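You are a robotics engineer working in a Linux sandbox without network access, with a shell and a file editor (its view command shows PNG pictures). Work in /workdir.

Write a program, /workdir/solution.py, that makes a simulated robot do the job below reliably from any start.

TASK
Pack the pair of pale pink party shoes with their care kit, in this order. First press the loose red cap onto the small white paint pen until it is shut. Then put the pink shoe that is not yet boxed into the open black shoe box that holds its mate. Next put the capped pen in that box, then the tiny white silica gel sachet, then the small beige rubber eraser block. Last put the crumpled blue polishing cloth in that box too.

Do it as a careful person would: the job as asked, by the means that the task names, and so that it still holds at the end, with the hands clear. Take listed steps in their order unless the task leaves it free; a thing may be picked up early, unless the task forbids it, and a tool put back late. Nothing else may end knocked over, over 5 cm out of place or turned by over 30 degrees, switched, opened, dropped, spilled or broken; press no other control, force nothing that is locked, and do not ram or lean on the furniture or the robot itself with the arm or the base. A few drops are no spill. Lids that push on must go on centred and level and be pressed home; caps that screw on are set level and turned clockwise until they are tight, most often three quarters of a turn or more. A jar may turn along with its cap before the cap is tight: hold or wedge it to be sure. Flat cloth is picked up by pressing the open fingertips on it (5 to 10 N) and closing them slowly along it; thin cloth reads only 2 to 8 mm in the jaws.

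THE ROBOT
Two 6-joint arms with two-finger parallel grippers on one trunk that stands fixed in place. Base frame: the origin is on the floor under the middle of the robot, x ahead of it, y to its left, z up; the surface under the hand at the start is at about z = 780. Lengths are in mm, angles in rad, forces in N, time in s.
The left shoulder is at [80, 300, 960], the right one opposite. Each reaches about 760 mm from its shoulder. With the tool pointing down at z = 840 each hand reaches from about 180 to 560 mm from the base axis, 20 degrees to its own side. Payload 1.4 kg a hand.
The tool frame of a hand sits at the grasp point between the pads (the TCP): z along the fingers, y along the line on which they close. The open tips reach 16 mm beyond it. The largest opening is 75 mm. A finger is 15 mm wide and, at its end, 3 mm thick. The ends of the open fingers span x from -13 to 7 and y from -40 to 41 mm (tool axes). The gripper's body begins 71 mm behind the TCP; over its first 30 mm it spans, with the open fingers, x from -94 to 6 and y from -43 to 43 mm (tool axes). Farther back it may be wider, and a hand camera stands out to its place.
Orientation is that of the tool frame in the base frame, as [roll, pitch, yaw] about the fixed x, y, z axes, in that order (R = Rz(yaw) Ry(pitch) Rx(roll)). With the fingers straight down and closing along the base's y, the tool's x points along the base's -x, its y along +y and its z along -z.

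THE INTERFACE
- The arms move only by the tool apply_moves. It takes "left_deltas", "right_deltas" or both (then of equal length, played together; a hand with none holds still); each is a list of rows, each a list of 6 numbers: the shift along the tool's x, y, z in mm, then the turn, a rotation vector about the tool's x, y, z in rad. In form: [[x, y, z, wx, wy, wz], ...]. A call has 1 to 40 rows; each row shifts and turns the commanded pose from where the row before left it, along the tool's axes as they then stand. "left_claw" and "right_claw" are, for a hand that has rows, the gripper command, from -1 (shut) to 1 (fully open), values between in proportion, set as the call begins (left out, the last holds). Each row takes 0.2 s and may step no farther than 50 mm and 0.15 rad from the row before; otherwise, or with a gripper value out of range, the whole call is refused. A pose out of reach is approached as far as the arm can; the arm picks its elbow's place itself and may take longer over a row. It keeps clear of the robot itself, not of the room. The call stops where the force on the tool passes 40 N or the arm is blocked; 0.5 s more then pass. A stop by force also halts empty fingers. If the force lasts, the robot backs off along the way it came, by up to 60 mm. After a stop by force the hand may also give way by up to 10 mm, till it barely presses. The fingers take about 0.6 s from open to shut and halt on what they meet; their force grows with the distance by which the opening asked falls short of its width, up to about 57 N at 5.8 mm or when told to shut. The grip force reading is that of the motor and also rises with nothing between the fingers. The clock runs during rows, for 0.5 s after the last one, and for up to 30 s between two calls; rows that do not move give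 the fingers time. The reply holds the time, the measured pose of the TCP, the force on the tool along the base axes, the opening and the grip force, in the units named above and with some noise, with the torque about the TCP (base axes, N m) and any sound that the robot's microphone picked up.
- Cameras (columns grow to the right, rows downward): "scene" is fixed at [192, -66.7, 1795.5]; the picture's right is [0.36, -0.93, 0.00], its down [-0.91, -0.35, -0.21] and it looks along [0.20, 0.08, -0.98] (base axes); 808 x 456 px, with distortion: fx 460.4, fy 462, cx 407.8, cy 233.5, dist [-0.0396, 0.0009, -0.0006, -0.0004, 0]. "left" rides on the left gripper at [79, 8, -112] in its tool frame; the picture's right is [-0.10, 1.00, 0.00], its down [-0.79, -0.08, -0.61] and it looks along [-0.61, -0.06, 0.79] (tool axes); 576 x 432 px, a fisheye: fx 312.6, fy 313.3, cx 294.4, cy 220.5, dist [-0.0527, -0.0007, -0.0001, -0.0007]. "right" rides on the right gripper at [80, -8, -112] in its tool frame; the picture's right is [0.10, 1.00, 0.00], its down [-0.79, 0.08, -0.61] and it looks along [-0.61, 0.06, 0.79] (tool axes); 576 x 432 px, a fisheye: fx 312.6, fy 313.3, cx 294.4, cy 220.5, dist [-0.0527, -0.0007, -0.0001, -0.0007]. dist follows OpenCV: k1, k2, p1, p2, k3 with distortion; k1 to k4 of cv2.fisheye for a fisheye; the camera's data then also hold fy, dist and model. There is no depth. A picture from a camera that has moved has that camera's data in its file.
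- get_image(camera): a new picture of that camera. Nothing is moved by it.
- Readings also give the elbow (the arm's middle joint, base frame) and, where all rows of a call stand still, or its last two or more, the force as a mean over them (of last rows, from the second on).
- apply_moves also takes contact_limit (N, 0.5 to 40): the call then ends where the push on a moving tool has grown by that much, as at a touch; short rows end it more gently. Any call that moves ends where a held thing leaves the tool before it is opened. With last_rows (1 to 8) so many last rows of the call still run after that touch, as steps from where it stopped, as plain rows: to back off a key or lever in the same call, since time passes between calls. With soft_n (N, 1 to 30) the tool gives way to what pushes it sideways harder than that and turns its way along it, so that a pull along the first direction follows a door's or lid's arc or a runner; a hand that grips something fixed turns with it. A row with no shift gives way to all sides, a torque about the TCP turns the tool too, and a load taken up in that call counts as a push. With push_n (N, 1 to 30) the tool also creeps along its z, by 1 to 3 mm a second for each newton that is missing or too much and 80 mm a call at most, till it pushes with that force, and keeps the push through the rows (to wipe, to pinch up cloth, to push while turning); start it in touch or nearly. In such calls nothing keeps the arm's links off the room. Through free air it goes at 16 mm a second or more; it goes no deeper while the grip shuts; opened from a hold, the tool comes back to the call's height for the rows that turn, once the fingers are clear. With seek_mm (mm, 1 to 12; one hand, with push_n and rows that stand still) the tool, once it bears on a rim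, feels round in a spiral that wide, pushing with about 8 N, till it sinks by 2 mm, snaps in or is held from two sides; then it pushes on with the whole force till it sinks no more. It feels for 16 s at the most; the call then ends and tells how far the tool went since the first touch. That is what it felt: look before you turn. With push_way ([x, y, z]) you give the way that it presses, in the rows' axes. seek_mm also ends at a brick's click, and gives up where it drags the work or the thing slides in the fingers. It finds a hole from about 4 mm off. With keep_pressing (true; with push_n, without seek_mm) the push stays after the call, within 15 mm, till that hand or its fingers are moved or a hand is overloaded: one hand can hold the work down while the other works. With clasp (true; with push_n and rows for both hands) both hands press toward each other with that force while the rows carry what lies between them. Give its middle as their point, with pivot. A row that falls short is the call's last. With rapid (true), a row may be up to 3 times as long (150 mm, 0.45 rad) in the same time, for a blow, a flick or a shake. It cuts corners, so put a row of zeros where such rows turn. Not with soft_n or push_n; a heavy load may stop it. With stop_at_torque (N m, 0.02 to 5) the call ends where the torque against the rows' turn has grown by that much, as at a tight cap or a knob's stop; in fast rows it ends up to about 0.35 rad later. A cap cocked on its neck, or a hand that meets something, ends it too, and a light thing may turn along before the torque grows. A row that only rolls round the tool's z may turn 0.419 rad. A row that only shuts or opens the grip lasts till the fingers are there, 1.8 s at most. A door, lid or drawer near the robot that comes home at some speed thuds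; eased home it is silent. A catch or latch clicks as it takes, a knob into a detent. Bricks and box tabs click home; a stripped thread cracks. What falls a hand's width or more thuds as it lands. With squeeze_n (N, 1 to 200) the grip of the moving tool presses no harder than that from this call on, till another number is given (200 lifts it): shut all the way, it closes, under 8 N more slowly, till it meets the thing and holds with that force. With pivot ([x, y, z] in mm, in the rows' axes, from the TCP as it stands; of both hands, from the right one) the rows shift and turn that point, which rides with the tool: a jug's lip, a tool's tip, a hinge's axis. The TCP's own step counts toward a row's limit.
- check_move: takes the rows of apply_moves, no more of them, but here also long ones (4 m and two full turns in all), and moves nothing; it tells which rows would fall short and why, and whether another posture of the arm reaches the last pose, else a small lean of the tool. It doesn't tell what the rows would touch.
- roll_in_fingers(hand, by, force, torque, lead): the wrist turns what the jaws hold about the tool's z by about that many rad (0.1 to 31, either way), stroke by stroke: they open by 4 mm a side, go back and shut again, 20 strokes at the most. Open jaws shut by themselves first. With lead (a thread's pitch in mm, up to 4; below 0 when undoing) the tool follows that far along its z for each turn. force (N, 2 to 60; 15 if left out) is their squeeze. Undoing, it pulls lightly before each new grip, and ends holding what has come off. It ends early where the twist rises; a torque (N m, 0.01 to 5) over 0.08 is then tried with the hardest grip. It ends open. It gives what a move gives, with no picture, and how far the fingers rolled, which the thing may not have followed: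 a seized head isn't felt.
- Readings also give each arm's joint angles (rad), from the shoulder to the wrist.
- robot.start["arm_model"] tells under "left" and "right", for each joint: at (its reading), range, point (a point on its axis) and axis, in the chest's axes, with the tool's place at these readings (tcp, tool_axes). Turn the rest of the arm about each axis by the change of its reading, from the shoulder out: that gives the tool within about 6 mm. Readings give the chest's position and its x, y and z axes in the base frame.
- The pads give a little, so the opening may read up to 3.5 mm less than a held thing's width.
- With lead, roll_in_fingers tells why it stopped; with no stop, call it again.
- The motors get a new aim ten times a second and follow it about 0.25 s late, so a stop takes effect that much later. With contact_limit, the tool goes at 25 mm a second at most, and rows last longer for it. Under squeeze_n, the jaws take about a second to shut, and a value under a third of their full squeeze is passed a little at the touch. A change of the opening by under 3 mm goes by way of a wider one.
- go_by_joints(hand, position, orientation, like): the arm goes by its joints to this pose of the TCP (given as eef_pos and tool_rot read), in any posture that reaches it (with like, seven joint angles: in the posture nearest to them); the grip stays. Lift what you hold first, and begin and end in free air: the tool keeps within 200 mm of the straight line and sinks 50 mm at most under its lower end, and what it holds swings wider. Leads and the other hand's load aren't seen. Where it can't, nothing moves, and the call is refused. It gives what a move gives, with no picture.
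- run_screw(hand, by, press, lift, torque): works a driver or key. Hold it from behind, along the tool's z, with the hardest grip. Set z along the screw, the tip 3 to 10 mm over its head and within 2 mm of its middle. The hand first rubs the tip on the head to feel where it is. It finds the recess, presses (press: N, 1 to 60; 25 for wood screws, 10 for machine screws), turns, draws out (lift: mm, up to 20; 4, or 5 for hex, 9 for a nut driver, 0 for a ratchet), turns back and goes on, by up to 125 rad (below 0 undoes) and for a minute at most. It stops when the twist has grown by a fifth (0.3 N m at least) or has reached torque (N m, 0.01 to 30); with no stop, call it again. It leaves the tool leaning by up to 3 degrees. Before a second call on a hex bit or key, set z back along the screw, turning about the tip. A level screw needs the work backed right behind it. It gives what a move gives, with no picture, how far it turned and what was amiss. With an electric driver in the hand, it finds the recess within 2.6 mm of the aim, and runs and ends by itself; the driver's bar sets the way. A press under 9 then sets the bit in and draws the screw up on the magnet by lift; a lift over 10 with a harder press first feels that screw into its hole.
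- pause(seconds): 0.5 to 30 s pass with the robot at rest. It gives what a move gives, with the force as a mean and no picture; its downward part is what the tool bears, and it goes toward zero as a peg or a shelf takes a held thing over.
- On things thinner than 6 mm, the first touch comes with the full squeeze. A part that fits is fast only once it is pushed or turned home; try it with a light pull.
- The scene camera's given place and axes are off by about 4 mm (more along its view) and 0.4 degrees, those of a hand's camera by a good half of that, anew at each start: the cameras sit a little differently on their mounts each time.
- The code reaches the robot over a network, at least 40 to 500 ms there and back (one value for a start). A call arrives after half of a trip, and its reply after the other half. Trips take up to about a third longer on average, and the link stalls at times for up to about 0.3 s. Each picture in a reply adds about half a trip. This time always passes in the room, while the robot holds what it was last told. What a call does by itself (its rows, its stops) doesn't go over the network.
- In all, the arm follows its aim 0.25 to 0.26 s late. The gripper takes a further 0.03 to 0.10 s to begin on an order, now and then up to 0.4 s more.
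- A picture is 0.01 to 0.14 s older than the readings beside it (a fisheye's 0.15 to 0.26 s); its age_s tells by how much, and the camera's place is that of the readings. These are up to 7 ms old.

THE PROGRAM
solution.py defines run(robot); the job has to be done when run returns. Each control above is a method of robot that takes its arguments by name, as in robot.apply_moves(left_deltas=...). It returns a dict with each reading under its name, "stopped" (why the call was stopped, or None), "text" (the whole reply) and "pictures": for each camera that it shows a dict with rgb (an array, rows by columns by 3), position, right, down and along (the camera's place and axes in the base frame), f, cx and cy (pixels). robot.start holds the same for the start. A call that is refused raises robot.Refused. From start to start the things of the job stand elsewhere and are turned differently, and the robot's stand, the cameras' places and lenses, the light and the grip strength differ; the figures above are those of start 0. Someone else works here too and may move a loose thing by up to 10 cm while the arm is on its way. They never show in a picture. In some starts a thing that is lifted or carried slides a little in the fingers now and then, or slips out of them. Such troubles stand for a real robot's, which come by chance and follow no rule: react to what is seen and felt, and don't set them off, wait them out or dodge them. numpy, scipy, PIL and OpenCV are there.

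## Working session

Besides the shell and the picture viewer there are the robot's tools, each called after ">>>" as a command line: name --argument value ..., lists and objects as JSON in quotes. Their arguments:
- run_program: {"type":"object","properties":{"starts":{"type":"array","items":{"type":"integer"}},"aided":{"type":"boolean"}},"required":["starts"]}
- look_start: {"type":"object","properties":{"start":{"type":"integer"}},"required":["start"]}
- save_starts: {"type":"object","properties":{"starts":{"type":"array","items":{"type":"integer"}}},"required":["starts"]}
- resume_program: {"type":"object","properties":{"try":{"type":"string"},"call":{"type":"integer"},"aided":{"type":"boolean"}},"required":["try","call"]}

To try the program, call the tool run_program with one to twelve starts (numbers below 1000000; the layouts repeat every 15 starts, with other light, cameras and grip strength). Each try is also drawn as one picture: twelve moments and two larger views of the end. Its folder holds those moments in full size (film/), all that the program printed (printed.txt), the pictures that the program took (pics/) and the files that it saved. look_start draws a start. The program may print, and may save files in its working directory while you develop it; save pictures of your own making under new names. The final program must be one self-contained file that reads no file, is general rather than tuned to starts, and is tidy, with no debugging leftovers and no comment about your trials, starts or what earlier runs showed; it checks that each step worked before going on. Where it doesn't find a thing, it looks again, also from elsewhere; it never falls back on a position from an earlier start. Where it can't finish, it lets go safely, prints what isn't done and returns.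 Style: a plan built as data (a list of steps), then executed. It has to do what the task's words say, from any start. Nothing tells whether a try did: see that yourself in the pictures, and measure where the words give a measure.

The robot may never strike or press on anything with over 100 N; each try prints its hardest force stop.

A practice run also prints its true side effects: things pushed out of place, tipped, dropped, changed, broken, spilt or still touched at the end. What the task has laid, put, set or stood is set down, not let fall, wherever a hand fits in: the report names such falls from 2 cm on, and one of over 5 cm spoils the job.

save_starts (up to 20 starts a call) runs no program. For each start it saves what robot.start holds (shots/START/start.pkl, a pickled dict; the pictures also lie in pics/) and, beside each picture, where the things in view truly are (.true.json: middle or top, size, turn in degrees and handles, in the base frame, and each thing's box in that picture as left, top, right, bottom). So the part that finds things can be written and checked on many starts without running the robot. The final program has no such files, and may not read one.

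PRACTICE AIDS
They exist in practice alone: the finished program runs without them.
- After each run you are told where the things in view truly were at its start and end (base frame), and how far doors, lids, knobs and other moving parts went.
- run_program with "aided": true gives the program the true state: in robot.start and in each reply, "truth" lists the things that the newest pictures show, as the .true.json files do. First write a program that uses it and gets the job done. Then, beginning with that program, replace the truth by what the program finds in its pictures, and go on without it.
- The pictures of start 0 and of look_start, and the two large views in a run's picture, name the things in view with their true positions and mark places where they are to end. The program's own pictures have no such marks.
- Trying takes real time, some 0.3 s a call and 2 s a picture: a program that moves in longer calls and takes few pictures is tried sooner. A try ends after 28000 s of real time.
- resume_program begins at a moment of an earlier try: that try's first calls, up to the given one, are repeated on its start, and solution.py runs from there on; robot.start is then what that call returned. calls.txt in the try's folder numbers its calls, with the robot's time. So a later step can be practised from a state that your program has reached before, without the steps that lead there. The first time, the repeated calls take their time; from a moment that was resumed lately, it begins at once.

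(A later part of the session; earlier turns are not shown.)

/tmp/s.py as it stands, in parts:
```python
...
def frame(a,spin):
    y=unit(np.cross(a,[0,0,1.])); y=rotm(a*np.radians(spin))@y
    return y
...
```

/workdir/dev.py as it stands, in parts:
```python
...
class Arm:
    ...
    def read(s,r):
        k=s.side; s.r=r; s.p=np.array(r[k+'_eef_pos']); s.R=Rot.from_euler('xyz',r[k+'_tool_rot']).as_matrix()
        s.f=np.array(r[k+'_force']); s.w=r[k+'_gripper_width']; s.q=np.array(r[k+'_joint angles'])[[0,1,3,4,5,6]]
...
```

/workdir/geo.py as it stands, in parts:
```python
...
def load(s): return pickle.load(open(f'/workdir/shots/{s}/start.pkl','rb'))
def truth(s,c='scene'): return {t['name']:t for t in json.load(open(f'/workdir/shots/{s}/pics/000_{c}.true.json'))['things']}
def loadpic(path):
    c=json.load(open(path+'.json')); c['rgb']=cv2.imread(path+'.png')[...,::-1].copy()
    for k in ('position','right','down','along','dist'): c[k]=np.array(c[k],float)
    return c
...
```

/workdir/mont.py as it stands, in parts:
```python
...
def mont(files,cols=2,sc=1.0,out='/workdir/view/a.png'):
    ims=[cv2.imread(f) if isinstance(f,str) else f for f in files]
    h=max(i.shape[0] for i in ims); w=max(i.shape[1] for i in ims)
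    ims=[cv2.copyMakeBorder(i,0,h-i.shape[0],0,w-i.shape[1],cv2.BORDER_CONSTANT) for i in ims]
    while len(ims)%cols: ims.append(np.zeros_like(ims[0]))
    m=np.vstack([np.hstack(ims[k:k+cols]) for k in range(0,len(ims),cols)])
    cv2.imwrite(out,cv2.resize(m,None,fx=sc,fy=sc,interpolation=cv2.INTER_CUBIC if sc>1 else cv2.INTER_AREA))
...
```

View /workdir/view/a.png

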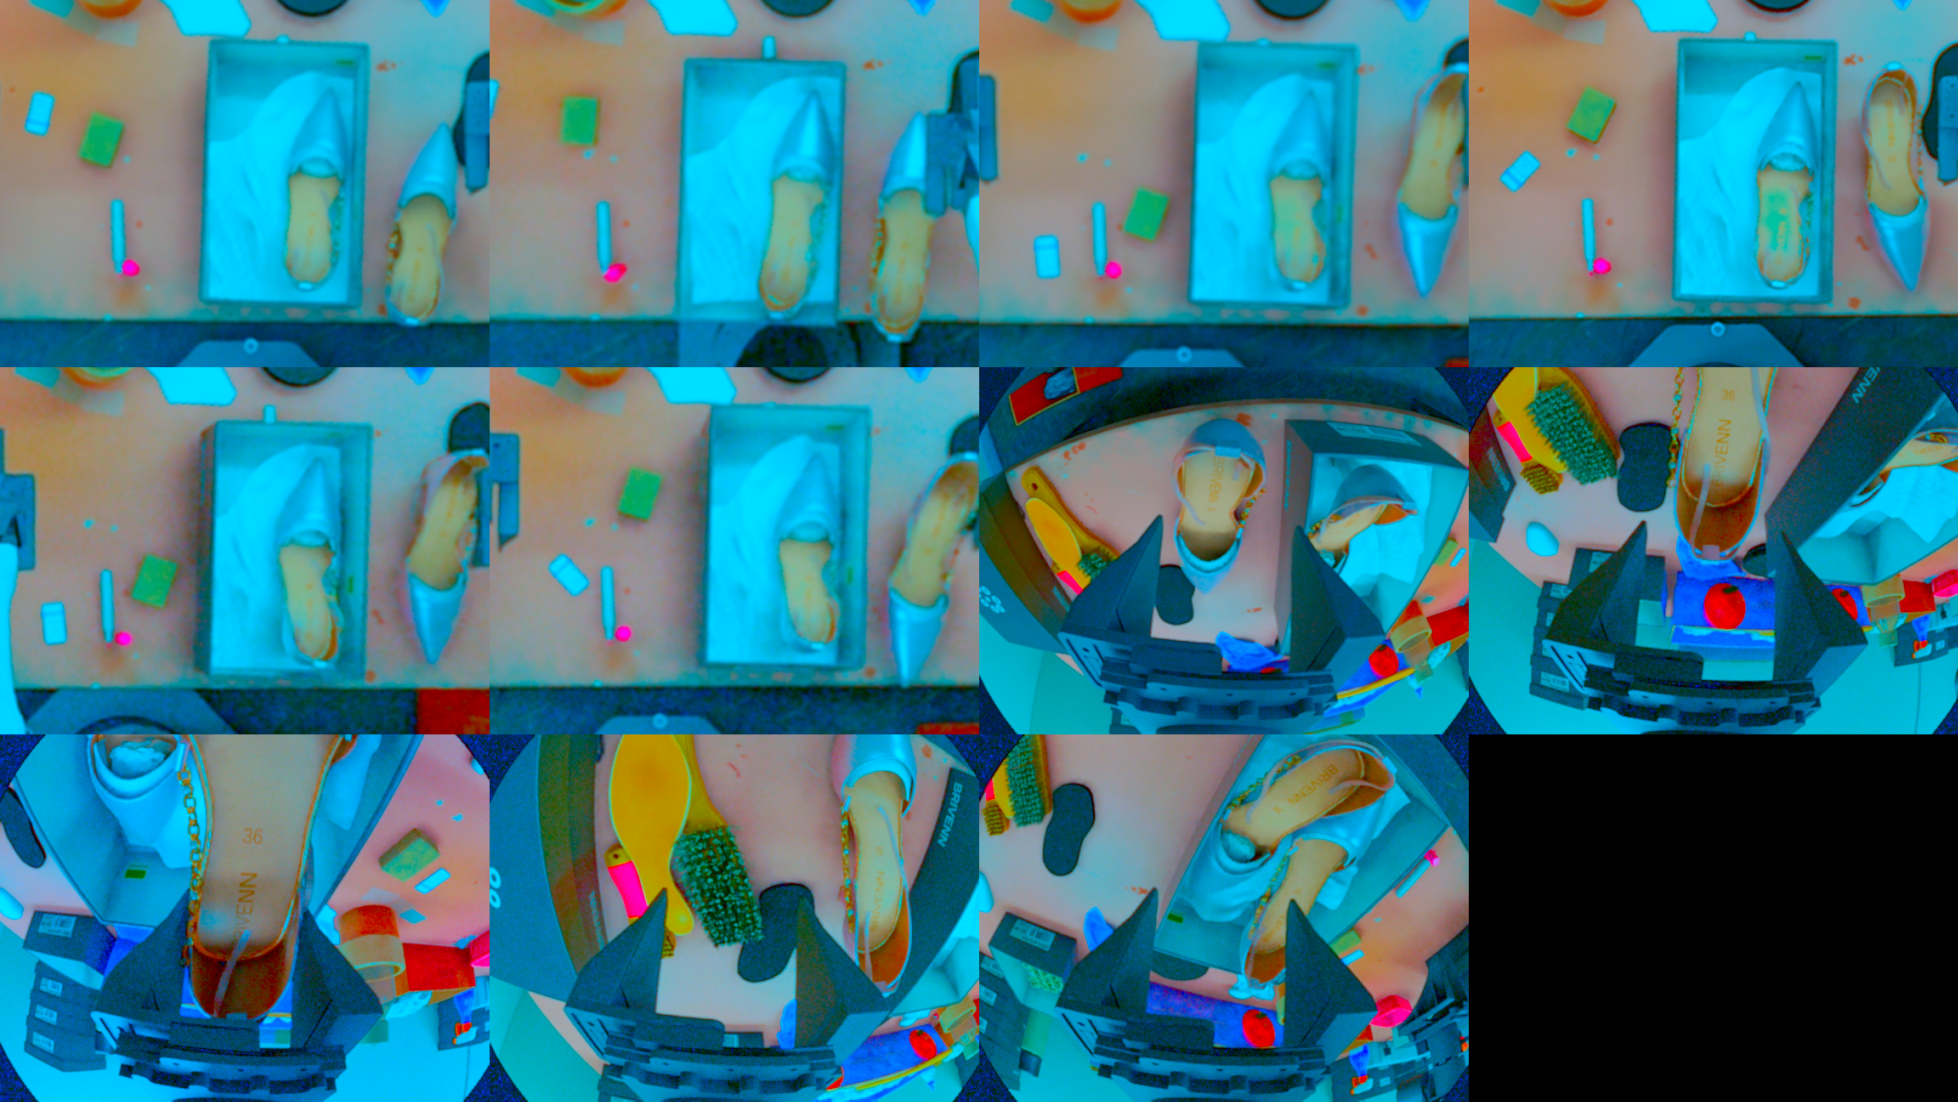

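```bash
mkdir -p /workdir/src; cd /workdir/src; cat > a_head.py <<'EOF'
"""Cap the paint pen, then pack the loose shoe and its care kit into the open shoe box.

Lengths are in mm, angles in rad unless a name says degrees, all in the base frame.
The scene camera tells roughly where a thing is. Each hand then closes in on it with its own
camera, since the fingers lie some millimetres and degrees from where they are read.
"""
from dataclasses import dataclass
from functools import cached_property
from itertools import product

import cv2
import numpy as np
from scipy.spatial.transform import Rotation

TABLE = 780.0
BOX_FLOOR, BOX_RIM = 783.0, 864.0
BOX_INNER = np.array([139.5, 83.0])  # half length, half width
BOX_WALL = 4.0
TIP = 16.0  # how far the fingertips reach beyond the grasp point
UP = np.array([0.0, 0.0, 1.0])
DOWN = np.diag([-1.0, 1.0, -1.0])  # fingers down, camera toward the robot


class Trouble(Exception):
    """A step did not work out; it may be tried again."""


# ---------------------------------------------------------------- geometry

def unit(v):
    return np.asarray(v, float) / np.linalg.norm(v)


def ramp(x, low, high):
    return np.clip((x - low) / (high - low), 0, 1)


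def wrap(angle):
    return (angle + np.pi) % (2 * np.pi) - np.pi


def turn(vector):
    """The matrix of a rotation vector."""
    return cv2.Rodrigues(np.asarray(vector, float))[0]


def turn_vector(matrix):
    return Rotation.from_matrix(matrix).as_rotvec()


def yawed(angle):
    return turn([0, 0, angle])


def pointing_down(yaw, lean_degrees=0.0, bank_degrees=0.0):
    """A tool orientation whose fingers lean away from its camera and bank about its x."""
    return yawed(yaw) @ turn([0, -np.radians(lean_degrees), 0]) @ turn([np.radians(bank_degrees), 0, 0]) @ DOWN


def at_height(point, z):
    return np.array([point[0], point[1], z], float)


@dataclass
class Pose:
    """Where a thing lies on the table, and how well it matched the picture."""
    x: float
    y: float
    yaw: float = 0.0
    score: float = 0.0

    @property
    def xy(self):
        return np.array([self.x, self.y])

    def to_base(self, points):
        return np.asarray(points, float) @ yawed(self.yaw).T + [self.x, self.y, TABLE]

    def from_base(self, points):
        return (np.asarray(points, float) - [self.x, self.y, TABLE]) @ yawed(self.yaw)

    def distance(self, other):
        return float(np.linalg.norm(self.xy - other.xy))

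EOF
cat > b_view.py <<'EOF'

# ---------------------------------------------------------------- pictures

class View:
    """A picture with its camera, and maps (0 to 1) of the colours that matter."""

    def __init__(self, picture, hidden=()):
        self.position = np.array(picture["position"], float)
        self.axes = np.array([picture["right"], picture["down"], picture["along"]], float)
        self.focal = np.array([picture["f"], picture["fy"]])
        self.centre = np.array([picture["cx"], picture["cy"]])
        self.dist = np.array(picture["dist"], float)
        self.fisheye = picture["model"] == "fisheye"
        self.rgb = cv2.GaussianBlur(np.asarray(picture["rgb"], np.float32), (0, 0), 0.6)
        self.clear = np.ones(self.rgb.shape[:2], np.float32)
        for part in hidden:
            cv2.fillConvexPoly(self.clear, cv2.convexHull(self.pixels(part).astype(np.int32)), 0)
        # Colours are told against the table top's, which takes out the camera's cast and gain.
        log = np.log(self.rgb + 6)
        tone = np.dstack([log[..., 0] - log[..., 1], log[..., 1] - log[..., 2], log.mean(2)])
        like_table = cv2.inRange(tone, (0.12, 0.04, 4.3), (0.42, 0.42, 9.0)) > 0
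        table = np.median(tone[like_table][::5], 0) if like_table.sum() > 500 else (0.25, 0.17, 4.9)
        self.redder, self.yellower, self.lighter = cv2.split((tone - table).astype(np.float32))

    def pixels(self, points):
        q = (np.asarray(points, float) - self.position) @ self.axes.T
        k = self.dist
        if self.fisheye:
            radius = np.maximum(np.hypot(q[..., 0], q[..., 1]), 1e-9)
            angle = np.arctan2(radius, q[..., 2])
            bent = angle * np.polyval([k[3], k[2], k[1], k[0], 1], angle ** 2)
            xy = q[..., :2] * (bent / radius)[..., None]
        else:
            x, y = q[..., 0] / q[..., 2], q[..., 1] / q[..., 2]
            r2 = x * x + y * y
            gain = np.polyval([k[4], k[1], k[0], 1], r2)
            xy = np.stack([x * gain + 2 * k[2] * x * y + k[3] * (r2 + 2 * x * x),
                           y * gain + 2 * k[3] * x * y + k[2] * (r2 + 2 * y * y)], -1)
        return xy * self.focal + self.centre

    def sample(self, image, points):
        """The image's values at a two-dimensional array of points."""
        uv = self.pixels(points).astype(np.float32)
        return cv2.remap(image, uv[..., 0], uv[..., 1], cv2.INTER_LINEAR)

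    def cast(self, points, z):
        """Where points appear on the level plane at height z."""
        rays = points - self.position
        return self.position + rays * ((z - self.position[2]) / rays[..., 2:])

    @cached_property
    def lit(self):
        return ramp(self.lighter, -0.85, -0.55) * self.clear

    @cached_property
    def white(self):
        return (ramp(-self.redder, 0.07, 0.17) * ramp(-self.yellower, -0.04, 0.03)
                * ramp(self.lighter, -0.5, -0.2) * self.clear)

    @cached_property
    def grey(self):
        return ramp(-self.redder, 0.11, 0.19) * ramp(self.lighter, -1.15, -0.85) * self.clear

    @cached_property
    def red(self):
        return ramp(self.redder, 0.15, 0.5) * ramp(self.rgb[..., 0] - self.rgb[..., 1], 10, 25) * self.clear

    @cached_property
    def blue(self):
        return (ramp(-self.redder, 0.35, 0.6) * ramp(-self.yellower, 0.3, 0.55)
                * ramp(self.rgb[..., 2] - self.rgb[..., 0], 15, 30) * self.clear)

    @cached_property
    def khaki(self):
        return ramp(-self.redder, 0.05, 0.13) * ramp(self.yellower - self.redder, 0.14, 0.22) * self.lit

    @cached_property
    def tan(self):
        return (ramp(self.yellower - 0.8 * self.redder, 0.04, 0.11) * ramp(self.redder, -0.19, -0.12)
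                * ramp(-self.yellower, -0.6, -0.45) * self.lit)

    @cached_property
    def pink(self):
        return ramp(-self.yellower, 0.05, 0.11) * ramp(self.yellower, -0.45, -0.3) * self.lit

    @cached_property
    def bare(self):
        """The table top itself."""
        along, across = self.yellower + 0.4 * self.redder, self.redder - 0.25 * self.yellower
        return ramp(-abs(along - 0.03), -0.2, -0.15) * ramp(-abs(across), -0.09, -0.06) * self.lit


def grid(centre, reach, step, z):
    """A square of points on the level plane at height z."""
    ticks = np.arange(-reach, reach + 0.1, step)
    x, y = np.meshgrid(centre[0] + ticks, centre[1] + ticks, indexing="ij")
    return np.stack([x, y, np.full_like(x, z)], -1)


def band(stations, step, inner=None, margin=0.0):
    """Points on a strip given by stations (along, half width, height).

    With inner, only the border from that far outside the strip up to margin is given.
    """
    along, half, height = np.array(stations, float).T
    u, v = np.meshgrid(np.arange(along[0] - margin + step / 2, along[-1] + margin, step),
                       (np.arange(-200, 200) + 0.5) * step)
    outside = np.maximum(abs(v) - np.interp(u, along, half), np.maximum(along[0] - u, u - along[-1]))
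    keep = outside <= 0 if inner is None else (outside > inner) & (outside <= margin)
    return np.stack([u[keep], v[keep], np.interp(u[keep], along, height)], -1)


class Shape:
    """A thing's looks, as parts (colour, weight, points in the thing's frame).

    A part counts with its weight times the share of its points that have the colour.
    """

    def __init__(self, parts, height, step, yaws_degrees, good):
        self.parts, self.z, self.step, self.good = parts, TABLE + height, step, good
        self.yaws = np.radians(yaws_degrees)
        self.radius = max(np.linalg.norm(points[:, :2], axis=1).max() for _, _, points in parts)

    def scores(self, view, poses):
        x, y, yaw = np.asarray(poses, float).T[..., None]
        total = 0
        for colour, weight, points in self.parts:
            u, v, w = points.T
            placed = np.stack(np.broadcast_arrays(x + u * np.cos(yaw) - v * np.sin(yaw),
                                                  y + u * np.sin(yaw) + v * np.cos(yaw), TABLE + w), -1)
            total = total + weight * view.sample(getattr(view, colour), placed).mean(1)
        return total

    def refine(self, view, pose):
        """Climb to the best match nearby, in ever finer steps."""
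        moves = np.array(list(product((0, -1, 1), repeat=3))) * [1, 1, 1.5 / self.radius]
        best, step, score = np.array([pose.x, pose.y, pose.yaw]), self.step, 0
        for _ in range(30):
            scores = self.scores(view, best + moves * step)
            pick = scores.argmax()
            best, score = best + moves[pick] * step, scores[pick]
            if pick == 0:
                step /= 2
                if step < self.step / 10:
                    break
        return Pose(best[0], best[1], wrap(best[2]), float(score))

    def search(self, view, centre, reach, allowed=None, yaws=None):
        """The best match within reach of centre, or None where there is no good one."""
        size = int(1.3 * self.radius / self.step) + 1
        plane = grid(centre, (int(reach / self.step) + size) * self.step, self.step, self.z)
        plans = {colour: view.sample(getattr(view, colour), plane) for colour, _, _ in self.parts}
        places = plane[size:-size, size:-size]
        barred = 0 if allowed is None else 9 * ~allowed(places)
        found = []
        for yaw in self.yaws if yaws is None else yaws:
            kernels = {colour: np.zeros((2 * size + 1,) * 2, np.float32) for colour in plans}
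            for colour, weight, points in self.parts:
                seen = view.cast(Pose(*centre[:2], yaw).to_base(points), self.z)[:, :2] - centre[:2]
                cells = np.clip(np.rint(seen / self.step).astype(int) + size, 0, 2 * size)
                np.add.at(kernels[colour], tuple(cells.T), weight / len(points))
            scores = sum(cv2.matchTemplate(plans[c], kernels[c], cv2.TM_CCORR) for c in plans) - barred
            found.append(Pose(*places.reshape(-1, 3)[scores.argmax(), :2], yaw, scores.max()))
        found.sort(key=lambda pose: -pose.score)
        best = max((self.refine(view, pose) for pose in found[:3]), key=lambda pose: pose.score)
        return best if best.score >= self.good else None


def oblong(length, width, height):
    return [(-length / 2, width / 2, height), (length / 2, width / 2, height)]


def upright(radius, heights):
    """A column of level discs."""
    disc = band(oblong(2 * radius, 2 * radius, 0), 2.0)
    disc = disc[np.linalg.norm(disc, axis=1) <= radius]
    return np.vstack([disc + [0, 0, height] for height in heights])


PEN_BODY = [(-45.5, 6.2, 6.2), (24.5, 6.2, 6.2)]
PEN_NECK = [(24.5, 3.5, 6.2), (39, 3.5, 6.2)]
PEN_NIB = [(39, 1.3, 6.2), (46, 1.3, 6.2)]
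PEN_CAP = [(24.5, 6.9, 6.9), (56.5, 6.9, 6.9)]
INSOLE = [(-116, 14, 63), (-100, 23, 62), (-72, 25, 55), (-38, 22, 37), (-18, 25, 25), (0, 30, 15), (14, 31, 11)]
VAMP = [(50, 29, 28), (85, 19, 20), (120, 4, 12)]
RIM = oblong(*2 * (BOX_INNER + BOX_WALL), BOX_RIM - TABLE)

PEN = Shape([("white", 0.85, band(PEN_BODY, 2)), ("white", 0.12, band(PEN_NECK, 2)),
             ("red", 0.06, band(PEN_NIB, 1)), ("white", -0.9, band(PEN_BODY + PEN_NECK, 2, 0, 7))],
            height=6, step=2, yaws_degrees=np.arange(0, 360, 8), good=0.45)
CAPPED_PEN = Shape([("white", 0.6, band(PEN_BODY, 2)), ("red", 0.4, band(PEN_CAP, 2)),
                    ("white", -0.6, band(PEN_BODY + PEN_CAP, 2, 0, 7))],
                   height=6, step=2, yaws_degrees=np.arange(0, 360, 8), good=0.6)
SACHET = Shape([("white", 1, band(oblong(46, 23, 3), 2)), ("white", -1.2, band(oblong(46, 23, 3), 2, 0, 8))],
               height=3, step=2, yaws_degrees=np.arange(0, 180, 12), good=0.55)
ERASER = Shape([("khaki", 1, band(oblong(56, 40, 12), 3)), ("khaki", -0.9, band(oblong(56, 40, 12), 3, 0, 9))],
               height=12, step=3, yaws_degrees=np.arange(0, 180, 12), good=0.5)
SHOE = Shape([("tan", 0.65, band(INSOLE, 4)), ("tan", -0.6, band(INSOLE, 4, 0, 12)),
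              ("pink", 0.35, band(VAMP, 4)), ("pink", -0.25, band(VAMP, 4, 5, 16)),
              ("tan", -0.3, band(VAMP, 8))],
             height=35, step=5, yaws_degrees=np.arange(0, 360, 10), good=0.35)
BOX = Shape([("grey", 1, band(RIM, 4, -12, 0)), ("grey", -0.8, band(RIM, 4, 0, 12)), ("grey", 0.3, band(RIM, 16))],
            height=BOX_RIM - TABLE, step=5, yaws_degrees=np.arange(-40, 41, 4), good=0.45)

EOF
cat > /workdir/build.sh <<'EOF'
#!/bin/bash
cd /workdir; cat src/[a-z]_*.py > lib.py
EOF
chmod +x /workdir/build.sh; cd /workdir; ./build.sh; cat > t_scene.py <<'EOF'
from lib import *; from geo import load,truth; import time,sys
np.set_printoptions(precision=2,suppress=True,linewidth=200)
res={k:[] for k in 'box shoe mate pen sachet eraser'.split()}; tm={k:0 for k in res}
for s in range(60):
    v=View(load(s)['pictures']['scene']); T={}
    for k in range(s%15,60,15):
        for cam in('left','right','scene'): T.update(truth(k,cam))
    b=T['open shoe box']['top']
    def ev(k,shape,c,reach,txy,tyaw,per,allowed=None):
        t=time.time(); g=shape.good; shape.good=-9; p=shape.search(v,np.array(c,float),reach,allowed); shape.good=g; tm[k]+=time.time()-t
        e=p.xy-txy[:2]; dy=(np.degrees(p.yaw)-tyaw+per/2)%per-per/2; res[k].append([s,p.score,*e,dy]); return p
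    box=ev('box',BOX,[430,-30],160,b,-2,180)
    inside=lambda P,m=0:(abs(box.from_base(P)[...,:2])<BOX_INNER+m).all(-1)
    out=lambda P:~inside(P,10)
    t=T['right party shoe']; ev('shoe',SHOE,[400,-200],200,t['centre'],t['yaw']+90,360,out)
    ev('mate',SHOE,box.xy,90,[b[0]-8,b[1]-38],-7,360,inside)
    t=T['paint pen']; ev('pen',PEN,[430,180],200,t['centre'],182,360,out)
    t=T['silica gel sachet']; ev('sachet',SACHET,[440,200],200,t['centre'],t['yaw']+90,180,out)
    t=T['crepe eraser']; ev('eraser',ERASER,[440,200],200,t['centre'],t['yaw'],180,out)
B=np.array(res['box'])
for k,r in res.items():
    r=np.array(r); bad=(np.hypot(r[:,2],r[:,3])>20)|(abs(r[:,4])>15); g=r[~bad]; rel=g[:,2:4]-B[~bad][:,2:4]
    print(k,'t %.2f'%(tm[k]/60),'score',np.percentile(g[:,1],[0,5,50]),'mean',g[:,2:].mean(0),'sd',g[:,2:].std(0),'rel sd',rel.std(0),'bad',[(int(x[0]),round(x[1],2),int(x[4])) for x in r[bad].tolist()])
EOF
python3 t_scene.py
```

```text
box t 0.11 score [0.93 0.97 1.05] mean [-0.75  1.12  0.36] sd [5.28 4.85 0.3 ] rel sd [0. 0.] bad []
shoe t 0.12 score [0.5  0.59 0.64] mean [0.4  1.35 0.64] sd [8.11 5.44 2.95] rel sd [6.4  3.09] bad [(4, 0.6, 3)]
mate t 0.13 score [0.44 0.46 0.49] mean [5.35 5.04 2.63] sd [5.55 5.76 5.51] rel sd [3.77 2.92] bad [(4, 0.47, -11), (12, 0.47, 1), (14, 0.5, 4), (17, 0.5, 3), (29, 0.46, 1), (31, 0.46, 5), (34, 0.52, 2), (44, 0.33, -12)]
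pen t 0.22 score [0.71 0.72 0.79] mean [1.39 1.78 0.29] sd [5.39 5.27 0.58] rel sd [1.62 1.38] bad []
sachet t 0.06 score [0.57 0.79 0.88] mean [0.77 1.77 0.26] sd [5.64 5.7  0.99] rel sd [2.47 1.7 ] bad []
eraser t 0.04 score [0.74 0.78 0.82] mean [1.11 1.81 0.13] sd [5.63 5.43 1.37] rel sd [1.58 1.5 ] bad []
```

```bash
cd /workdir; cat > src/d_arm.py <<'EOF'

# ---------------------------------------------------------------- the arms

def finger_corners(opening, sign):
    """The corners of one wedge-shaped finger, in the tool frame."""
    sections = ((TIP, -9, 3), (-14, -24, 8), (-50, -43, 25), (-70, -55, 26))  # z, rear x, thickness
    return np.array([(x, sign * (opening / 2 + y), z)
                     for z, rear, thickness in sections for x in (rear, 6) for y in (0, thickness)])


def block(xs, ys, zs):
    return np.array(list(product(xs, ys, zs)), float)


def hand_parts(opening):
    """The convex pieces of a hand that its own camera sees."""
    return [finger_corners(opening, 1), finger_corners(opening, -1),
            block((-60, 12), np.linspace(-1, 1, 5) * max(opening / 2 + 27, 46), (-66, -150))]


def hand_points(opening):
    """Points on the outside of a hand with its camera, in the tool frame."""
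    fingers = [finger_corners(opening, sign) for sign in (1, -1)]
    between = [(finger[:-4] + finger[4:]) / 2 for finger in fingers]
    body = block((-94, -70, -44, -20, 6), (-43, -20, 0, 20, 43), (-71,))
    motor = block((-88, -44, 0), (-38, 0, 38), (-105, -150, -190))
    camera = block((45, 62, 82, 102), (-25, 0, 25), (-94, -132))
    return np.vstack(fingers + between + [body, motor, camera])


class Chain:
    """The kinematics of one arm's six moving joints."""

    JOINTS = [0, 1, 3, 4, 5, 6]
    STIFFNESS = np.array([80.0, 80, 80, 10, 10, 10])  # N m per rad

    def __init__(self, start, side):
        model = start["arm_model"][side]
        chest, origin = np.array(start["chest axes"]).T, np.array(start["chest position"])
        self.rest = np.array(model["at"])[self.JOINTS]
        self.low, self.high = np.array(model["range"])[self.JOINTS].T
        self.low[2] = max(self.low[2], 0.3)  # the elbow stays up, short of the stretched arm
        self.points = np.array(model["point"])[self.JOINTS] @ chest.T + origin
        self.axes = np.array([unit(chest @ axis) for axis in np.array(model["axis"])[self.JOINTS]])
        self.tcp = chest @ model["tcp"] + origin
        self.tool = Rotation.from_matrix(chest @ np.array(model["tool_axes"]).T).as_matrix()

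    def links(self, angles):
        """The tool's position and orientation, and the point and axis of each joint."""
        rotation, shift, points, axes = np.eye(3), np.zeros(3), [], []
        for point, axis, change in zip(self.points, self.axes, angles - self.rest):
            points.append(rotation @ point + shift)
            axes.append(rotation @ axis)
            step = turn(axes[-1] * change)
            rotation, shift = step @ rotation, step @ (shift - points[-1]) + points[-1]
        return rotation @ self.tcp + shift, rotation @ self.tool, np.array(points), np.array(axes)

    def pose(self, angles):
        return self.links(angles)[:2]

    def solve(self, position, rotation, seed=None):
        """The joint angles for a pose, or None where it is out of reach."""
        angles = np.array(self.rest if seed is None else seed)
        last = np.inf
        for round_ in range(30):
            tcp, tool, points, axes = self.links(angles)
            error = np.r_[position - tcp, 200 * cv2.Rodrigues(rotation @ tool.T)[0].ravel()]
            size = np.linalg.norm(error)
            if size < 0.05:
                return angles
            if round_ > 5 and size > 0.97 * last:
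                break
            last = size
            jacobian = np.vstack([np.cross(axes, tcp - points).T, 200 * axes.T])
            step = np.linalg.solve(jacobian.T @ jacobian + 25 * np.eye(6), jacobian.T @ error)
            angles = np.clip(angles + step * min(1, 0.6 / abs(step).max()), self.low, self.high)
        return None

    def margin(self, position, rotation):
        """How far the joints stay from their limits at a pose; negative where out of reach."""
        angles = self.solve(position, rotation)
        return -1.0 if angles is None else float(np.minimum(angles - self.low, self.high - angles).min())

    def pushing(self, angles, force, point):
        """The pose to command so that the soft joints, staying at these angles, exert the force."""
        _, _, points, axes = self.links(angles)
        return self.pose(angles + np.cross(axes, point - points) @ force / 1000 / self.STIFFNESS)

EOF
./build.sh; cat > dbg.py <<'EOF'
from lib import *; from geo import loadpic; from mont import mont
np.set_printoptions(precision=2,suppress=True,linewidth=200)
CAM={'left':np.array([79,8,-112.]),'right':np.array([80,-8,-112.])}
AX={'left':np.array([[-.1,1,0],[-.79,-.08,-.61],[-.61,-.06,.79]]),'right':np.array([[.1,1,0],[-.79,.08,-.61],[-.61,.06,.79]])}
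def handpose(c,side):
    A=np.array([c['right'],c['down'],c['along']]); R=Rotation.from_matrix(A.T@AX[side]).as_matrix(); return c['position']-R@CAM[side],R
def hview(path,w=75):
    c=loadpic(path)
    if path.endswith('scene'): return View(c)
    p,R=handpose(c,path.split('_')[-1]); v=View(c,[P@R.T+p for P in hand_parts(w)]); v.tcp,v.R=p,R; return v
def show(v,shape=None,pose=None,bg=None,txt=''):
    im=np.clip(v.rgb[...,::-1]*(.55+.45*v.clear[...,None])*1.15,0,255).astype(np.uint8) if bg is None else cv2.cvtColor((bg*255).astype(np.uint8),cv2.COLOR_GRAY2BGR)
    im=np.ascontiguousarray(im)
    if pose is not None:
        for c,w,P in shape.parts:
            for x,y in v.pixels(pose.to_base(P)):
                if 0<=x<im.shape[1]-1 and 0<=y<im.shape[0]-1: im[int(y+.5),int(x+.5)]=(0,255,0) if w>0 else (0,0,255)
        txt+=' %.2f (%.0f,%.0f) %.0f'%(pose.score,pose.x,pose.y,np.degrees(pose.yaw))
    cv2.putText(im,txt,(4,im.shape[0]-8),0,.55,(0,255,255),2); return im
EOF
cat > t1.py <<'EOF'
from dbg import *
ims=[]; SHOE.good=BOX.good=-9
for f,c in(('011_start1/pics/005_right',(365,-221)),('013_start1/pics/006_right',(365,-221)),('013_start0/pics/006_right',(340,-188)),('012_start0/pics/000_right',(340,-188))):
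    v=hview('runs/'+f); p=SHOE.search(v,np.array(c,float),60); ims.append(show(v,SHOE,p,txt='z%.0f'%v.tcp[2])); 
    if len(ims)<7: ims.append(show(v,SHOE,p,bg=np.maximum(v.tan,.5*v.pink)))
for f,c in(('013_start1/pics/021_right',(411,-57)),('013_start0/pics/022_right',(411,-7))):
    v=hview('runs/'+f,57); p=BOX.search(v,np.array(c,float),30); ims.append(show(v,BOX,p,bg=v.grey))
mont(ims,3,1.05)
EOF
python3 t1.py
```

```text
(no output)
```

View /workdir/view/a.png

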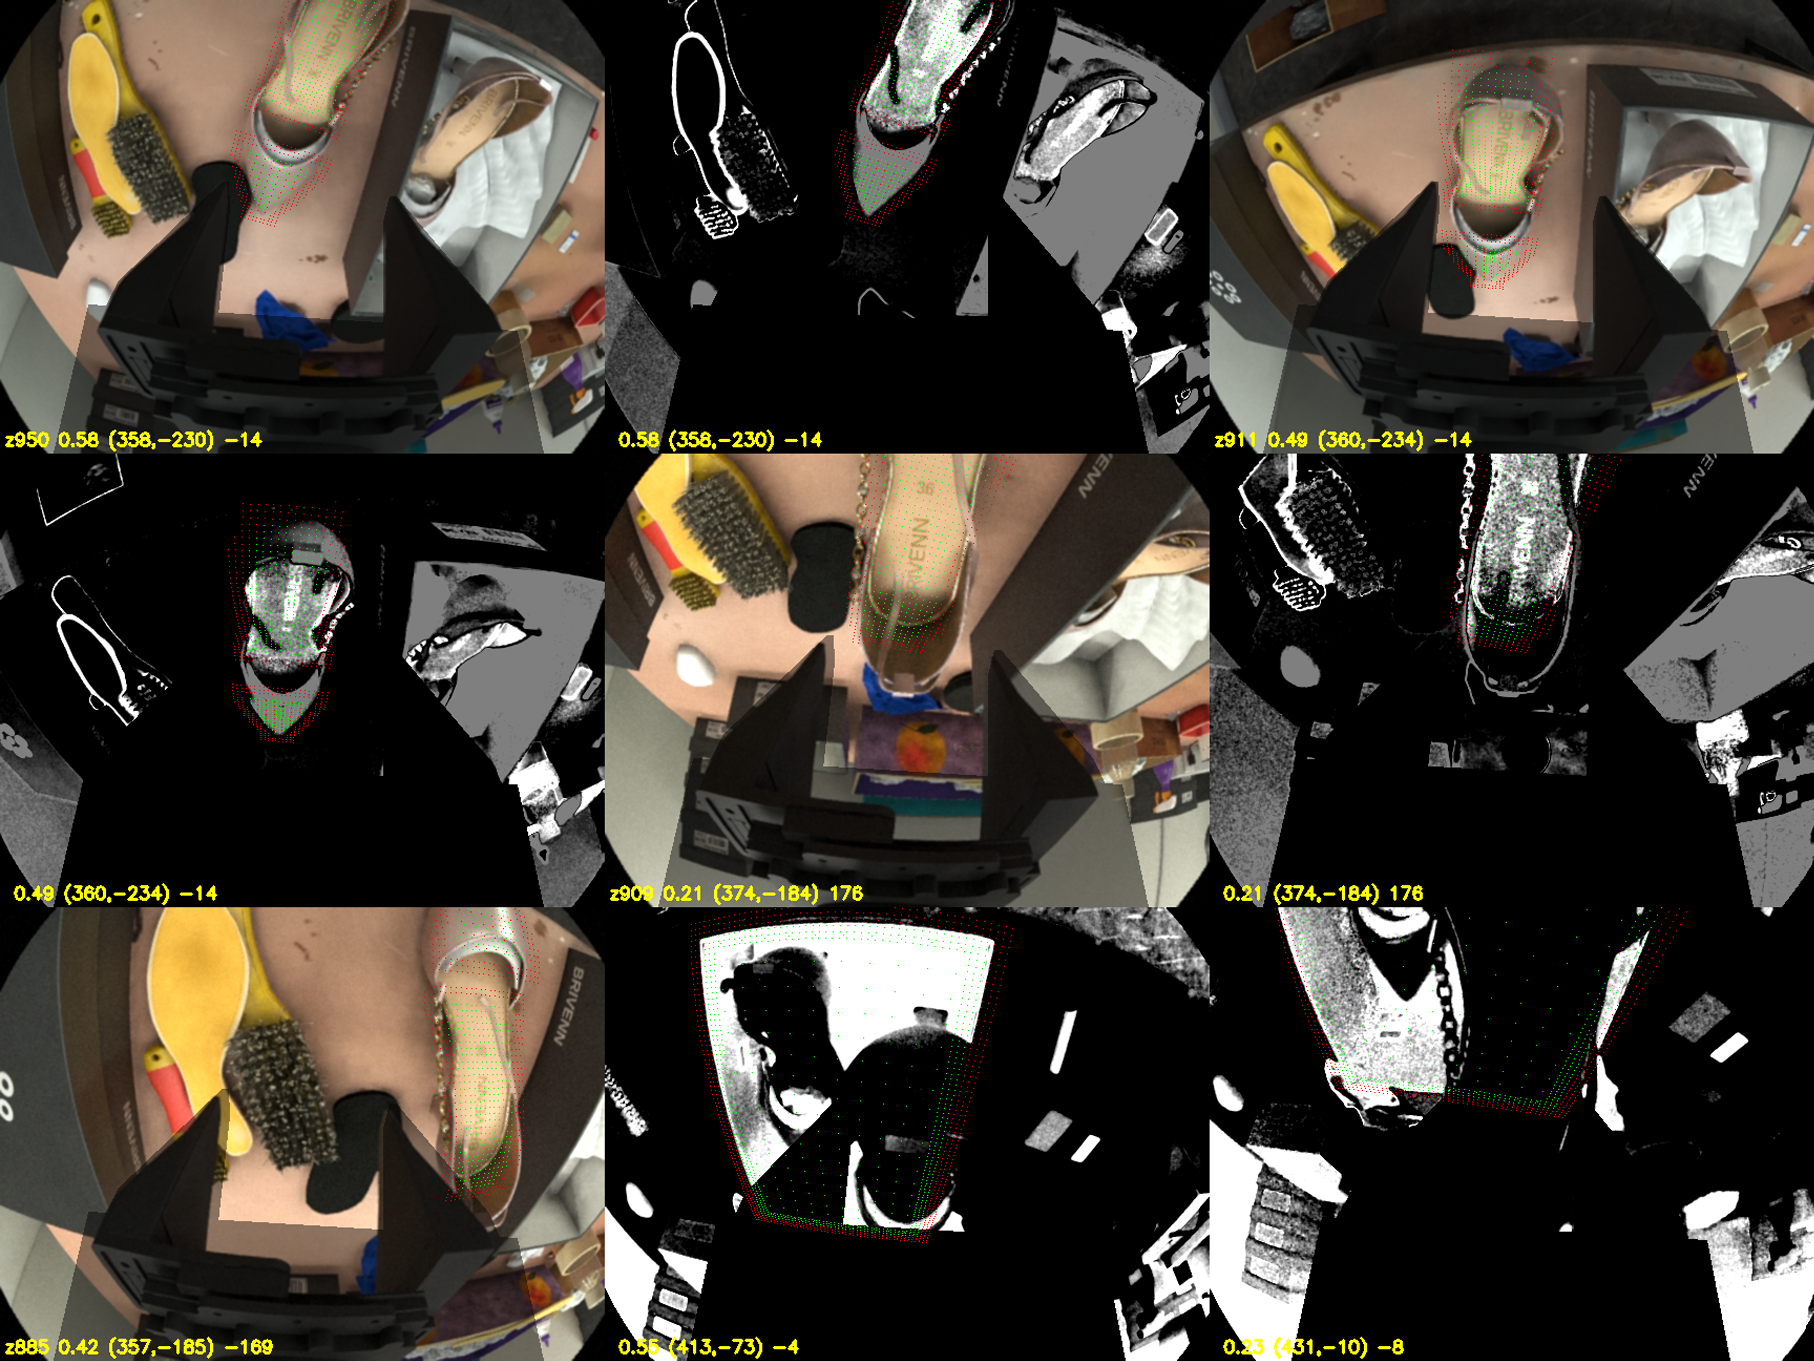

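```bash
cd /workdir; cat > t2.py <<'EOF'
from dbg import *; from geo import load; import glob,copy
from scipy.optimize import least_squares
def moved(v,ch,q,par):
    p0,R0=ch.pose(q); p1,R1=ch.pose(q+np.r_[0,0,0,par[3:]]); Q=R1@R0.T
    w=copy.copy(v); w.position=p1+par[:3]+Q@(v.position-p0); w.axes=v.axes@Q.T; return w
H=BOX_INNER+BOX_WALL
E=[];N=[]
for ax,sg in product((0,1),(1,-1)):
    for t in np.arange(-H[1-ax]+8,H[1-ax]-7,8):
        e=np.array([0,0,84.]); e[ax]=sg*H[ax]; e[1-ax]=t; n=np.zeros(3); n[ax]=sg; E.append(e); N.append(n)
E=np.array(E);N=np.array(N)
def fit(v,ch,q,box,par):
    v.grey
    P=box.to_base(E); n=N@yawed(box.yaw).T
    for reach in(30,20,10,6,6):
        w=moved(v,ch,q,par); t=np.arange(-reach-6,reach+6.1,.5); S=P[:,None]+t[None,:,None]*n[:,None]
        g=w.sample(v.grey,S); ok=w.sample(v.clear,S)
        k=np.r_[np.ones(12),0,-np.ones(12)][None]/12
        step=(cv2.filter2D(g,-1,k)-3*cv2.blur(1-ok,(25,1)))[:,12:-12]-.003*abs(t[12:-12])
        j=step.argmax(1); good=step.max(1)>.45
        uv=w.pixels(P+t[12:-12][j][:,None]*n)[good]; d=w.pixels(P+(t[12:-12][j][:,None])*n+np.cross(n,UP))[good]-uv; nn=d[:,::-1]*[1,-1]; nn/=np.linalg.norm(nn,axis=1)[:,None]
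        f=lambda x:np.r_[((moved(v,ch,q,x).pixels(P[good])-uv)*nn).sum(1),x/[15,15,6,.05,.05,.05]]
        r=least_squares(f,par,loss='cauchy',f_scale=reach/6,x_scale=[1,1,1,.005,.005,.005]); par=r.x
    e=r.fun[:-6]; cov=np.linalg.inv(r.jac.T@r.jac)
    return par,(abs(e)<1.5).sum(),np.sqrt(np.diag(cov)),uv,e
ims=[]
for s,box,fs in((0,Pose(411,-7,np.radians(-2)),['012_start0/pics/*right','013_start0/pics/04[3]_right']),(1,Pose(411,-57,np.radians(-2)),['011_start1/pics/*right','013_start1/pics/0[02][61]_right','00[67]_start1/pics/00*left'])):
    st=load(s)
    for f in sum([sorted(glob.glob('runs/'+x+'.png')) for x in fs],[]):
        f=f[:-4]; side=f.split('_')[-1]; ch=Chain(st,side); v=hview(f); q=ch.solve(v.tcp,v.R)
        if q is None: continue
        par,n,sd,uv,e=fit(v,ch,q,box,np.zeros(6))
        p1,R1=ch.pose(q+np.r_[0,0,0,par[3:]])
        if n>25:
            print(f[5:],v.tcp.round(),'n',n,'t',par[:3].round(1),'dq',np.degrees(par[3:]).round(1),'| tcp err',(p1+par[:3]-ch.pose(q)[0]).round(1),'rot',np.degrees(turn_vector(R1@ch.pose(q)[1].T)).round(1),'sd',(sd*[1,1,1,57,57,57]).round(1))
            im=show(moved(v,ch,q,par),txt=f[5:]); w=moved(v,ch,q,par)
            for x,y in w.pixels(box.to_base(E)): cv2.circle(im,(int(x),int(y)),1,(0,255,0),-1)
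            for (x,y),ee in zip(uv,e): cv2.circle(im,(int(x),int(y)),2,(0,0,255) if abs(ee)>1.5 else (255,0,0),1)
            ims.append(im)
mont(ims[:9],3,1)
EOF
python3 t2.py
```

```text
012_start0/pics/000_right [ 397. -300.  885.] n 35 t [ 1.2 -2.6  1.2] dq [-0.1 -1.7 -0.6] | tcp err [1.8 2.  1.2] rot [ 1.7 -0.2  0.7] sd [12.3  4.8  5.5  0.8  0.6  1.2]
012_start0/pics/007_right [ 420. -200.  931.] n 42 t [0.1 1.3 6.4] dq [ 0.3 -0.6 -0.5] | tcp err [-1.4  2.4  6.7] rot [0.5 0.4 0.5] sd [7.2 1.7 3.5 0.8 0.5 0.6]
012_start0/pics/026_right [ 328. -249.  940.] n 85 t [-3.5  1.  -0.8] dq [-0.5 -1.4 -0.4] | tcp err [-2.2  5.   0.2] rot [ 1.1 -0.4  1. ] sd [2.1 1.6 1.9 0.3 0.2 0.3]
012_start0/pics/033_right [399. -49. 940.] n 68 t [-5.6 -4.9 -5.5] dq [-0.7 -1.1  0.4] | tcp err [-5.9 -0.5 -6.4] rot [ 1.3  0.2 -0.4] sd [4.3 1.1 0.4 0.5 0.4 0.2]
013_start0/pics/043_right [401. -78. 941.] n 60 t [-6.6 -5.3 -7.4] dq [-1.2 -1.9  0.4] | tcp err [-5.2  2.4 -7.2] rot [ 2.3 -0.  -0.1] sd [3.4 2.2 1.2 0.6 0.2 0.3]
011_start1/pics/000_right [ 394. -299.  885.] n 39 t [ 0.3 -3.6  1. ] dq [-2.2 -2.7 -2.4] | tcp err [ 9.6  2.5 -0.6] rot [ 2.7 -2.2  2.4] sd [13.   3.5  5.8  1.   0.7  1.3]
011_start1/pics/005_right [ 367. -220.  950.] n 76 t [-12.5  -6.7  -0.9] dq [-3.1 -2.7 -1. ] | tcp err [-1.4  3.  -2.3] rot [ 3.3 -2.5  1.1] sd [2.7 0.9 1.4 0.4 0.2 0.2]
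013_start1/pics/006_right [ 295. -202.  911.] n 60 t [-13.5  -4.7   1.1] dq [-3.2 -2.2 -0.9] | tcp err [-3.1  5.   1. ] rot [ 3.  -2.3  1.1] sd [3.5 2.5 5.6 0.3 1.1 0.4]
013_start1/pics/021_right [348. -11. 940.] n 52 t [-3.9  2.8 -2.4] dq [-1.2 -1.4 -0.9] | tcp err [-3.   8.5 -2.2] rot [1.8 0.1 1. ] sd [ 3.4 10.9  3.3  1.6  1.4  0.2]
006_start1/pics/000_left [397. 300. 886.] n 37 t [-28.  -11.   -4.8] dq [-3.1 -0.7  0.4] | tcp err [-15.1 -13.4  -6.8] rot [-0.7 -3.1  0.3] sd [31.2 11.2 10.1  1.2  1.1  2.2]
006_start1/pics/005_left [343. 140. 887.] n 47 t [-12.2  -1.3   0.6] dq [-2.4  1.  -1. ] | tcp err [-2.  -2.4 -1.2] rot [-0.2 -2.6 -1. ] sd [3.6 1.2 5.9 0.6 0.9 0.6]
007_start1/pics/000_left [397. 300. 886.] n 37 t [-28.  -11.   -4.8] dq [-3.1 -0.7  0.4] | tcp err [-15.1 -13.4  -6.8] rot [-0.7 -3.1  0.3] sd [31.2 11.2 10.1  1.2  1.1  2.2]
007_start1/pics/005_left [343. 140. 886.] n 45 t [-11.9  -0.9   0.7] dq [-2.4  1.  -1. ] | tcp err [-1.7 -2.  -1.1] rot [-0.2 -2.6 -1. ] sd [4.  1.3 5.9 0.6 0.9 0.7]
```

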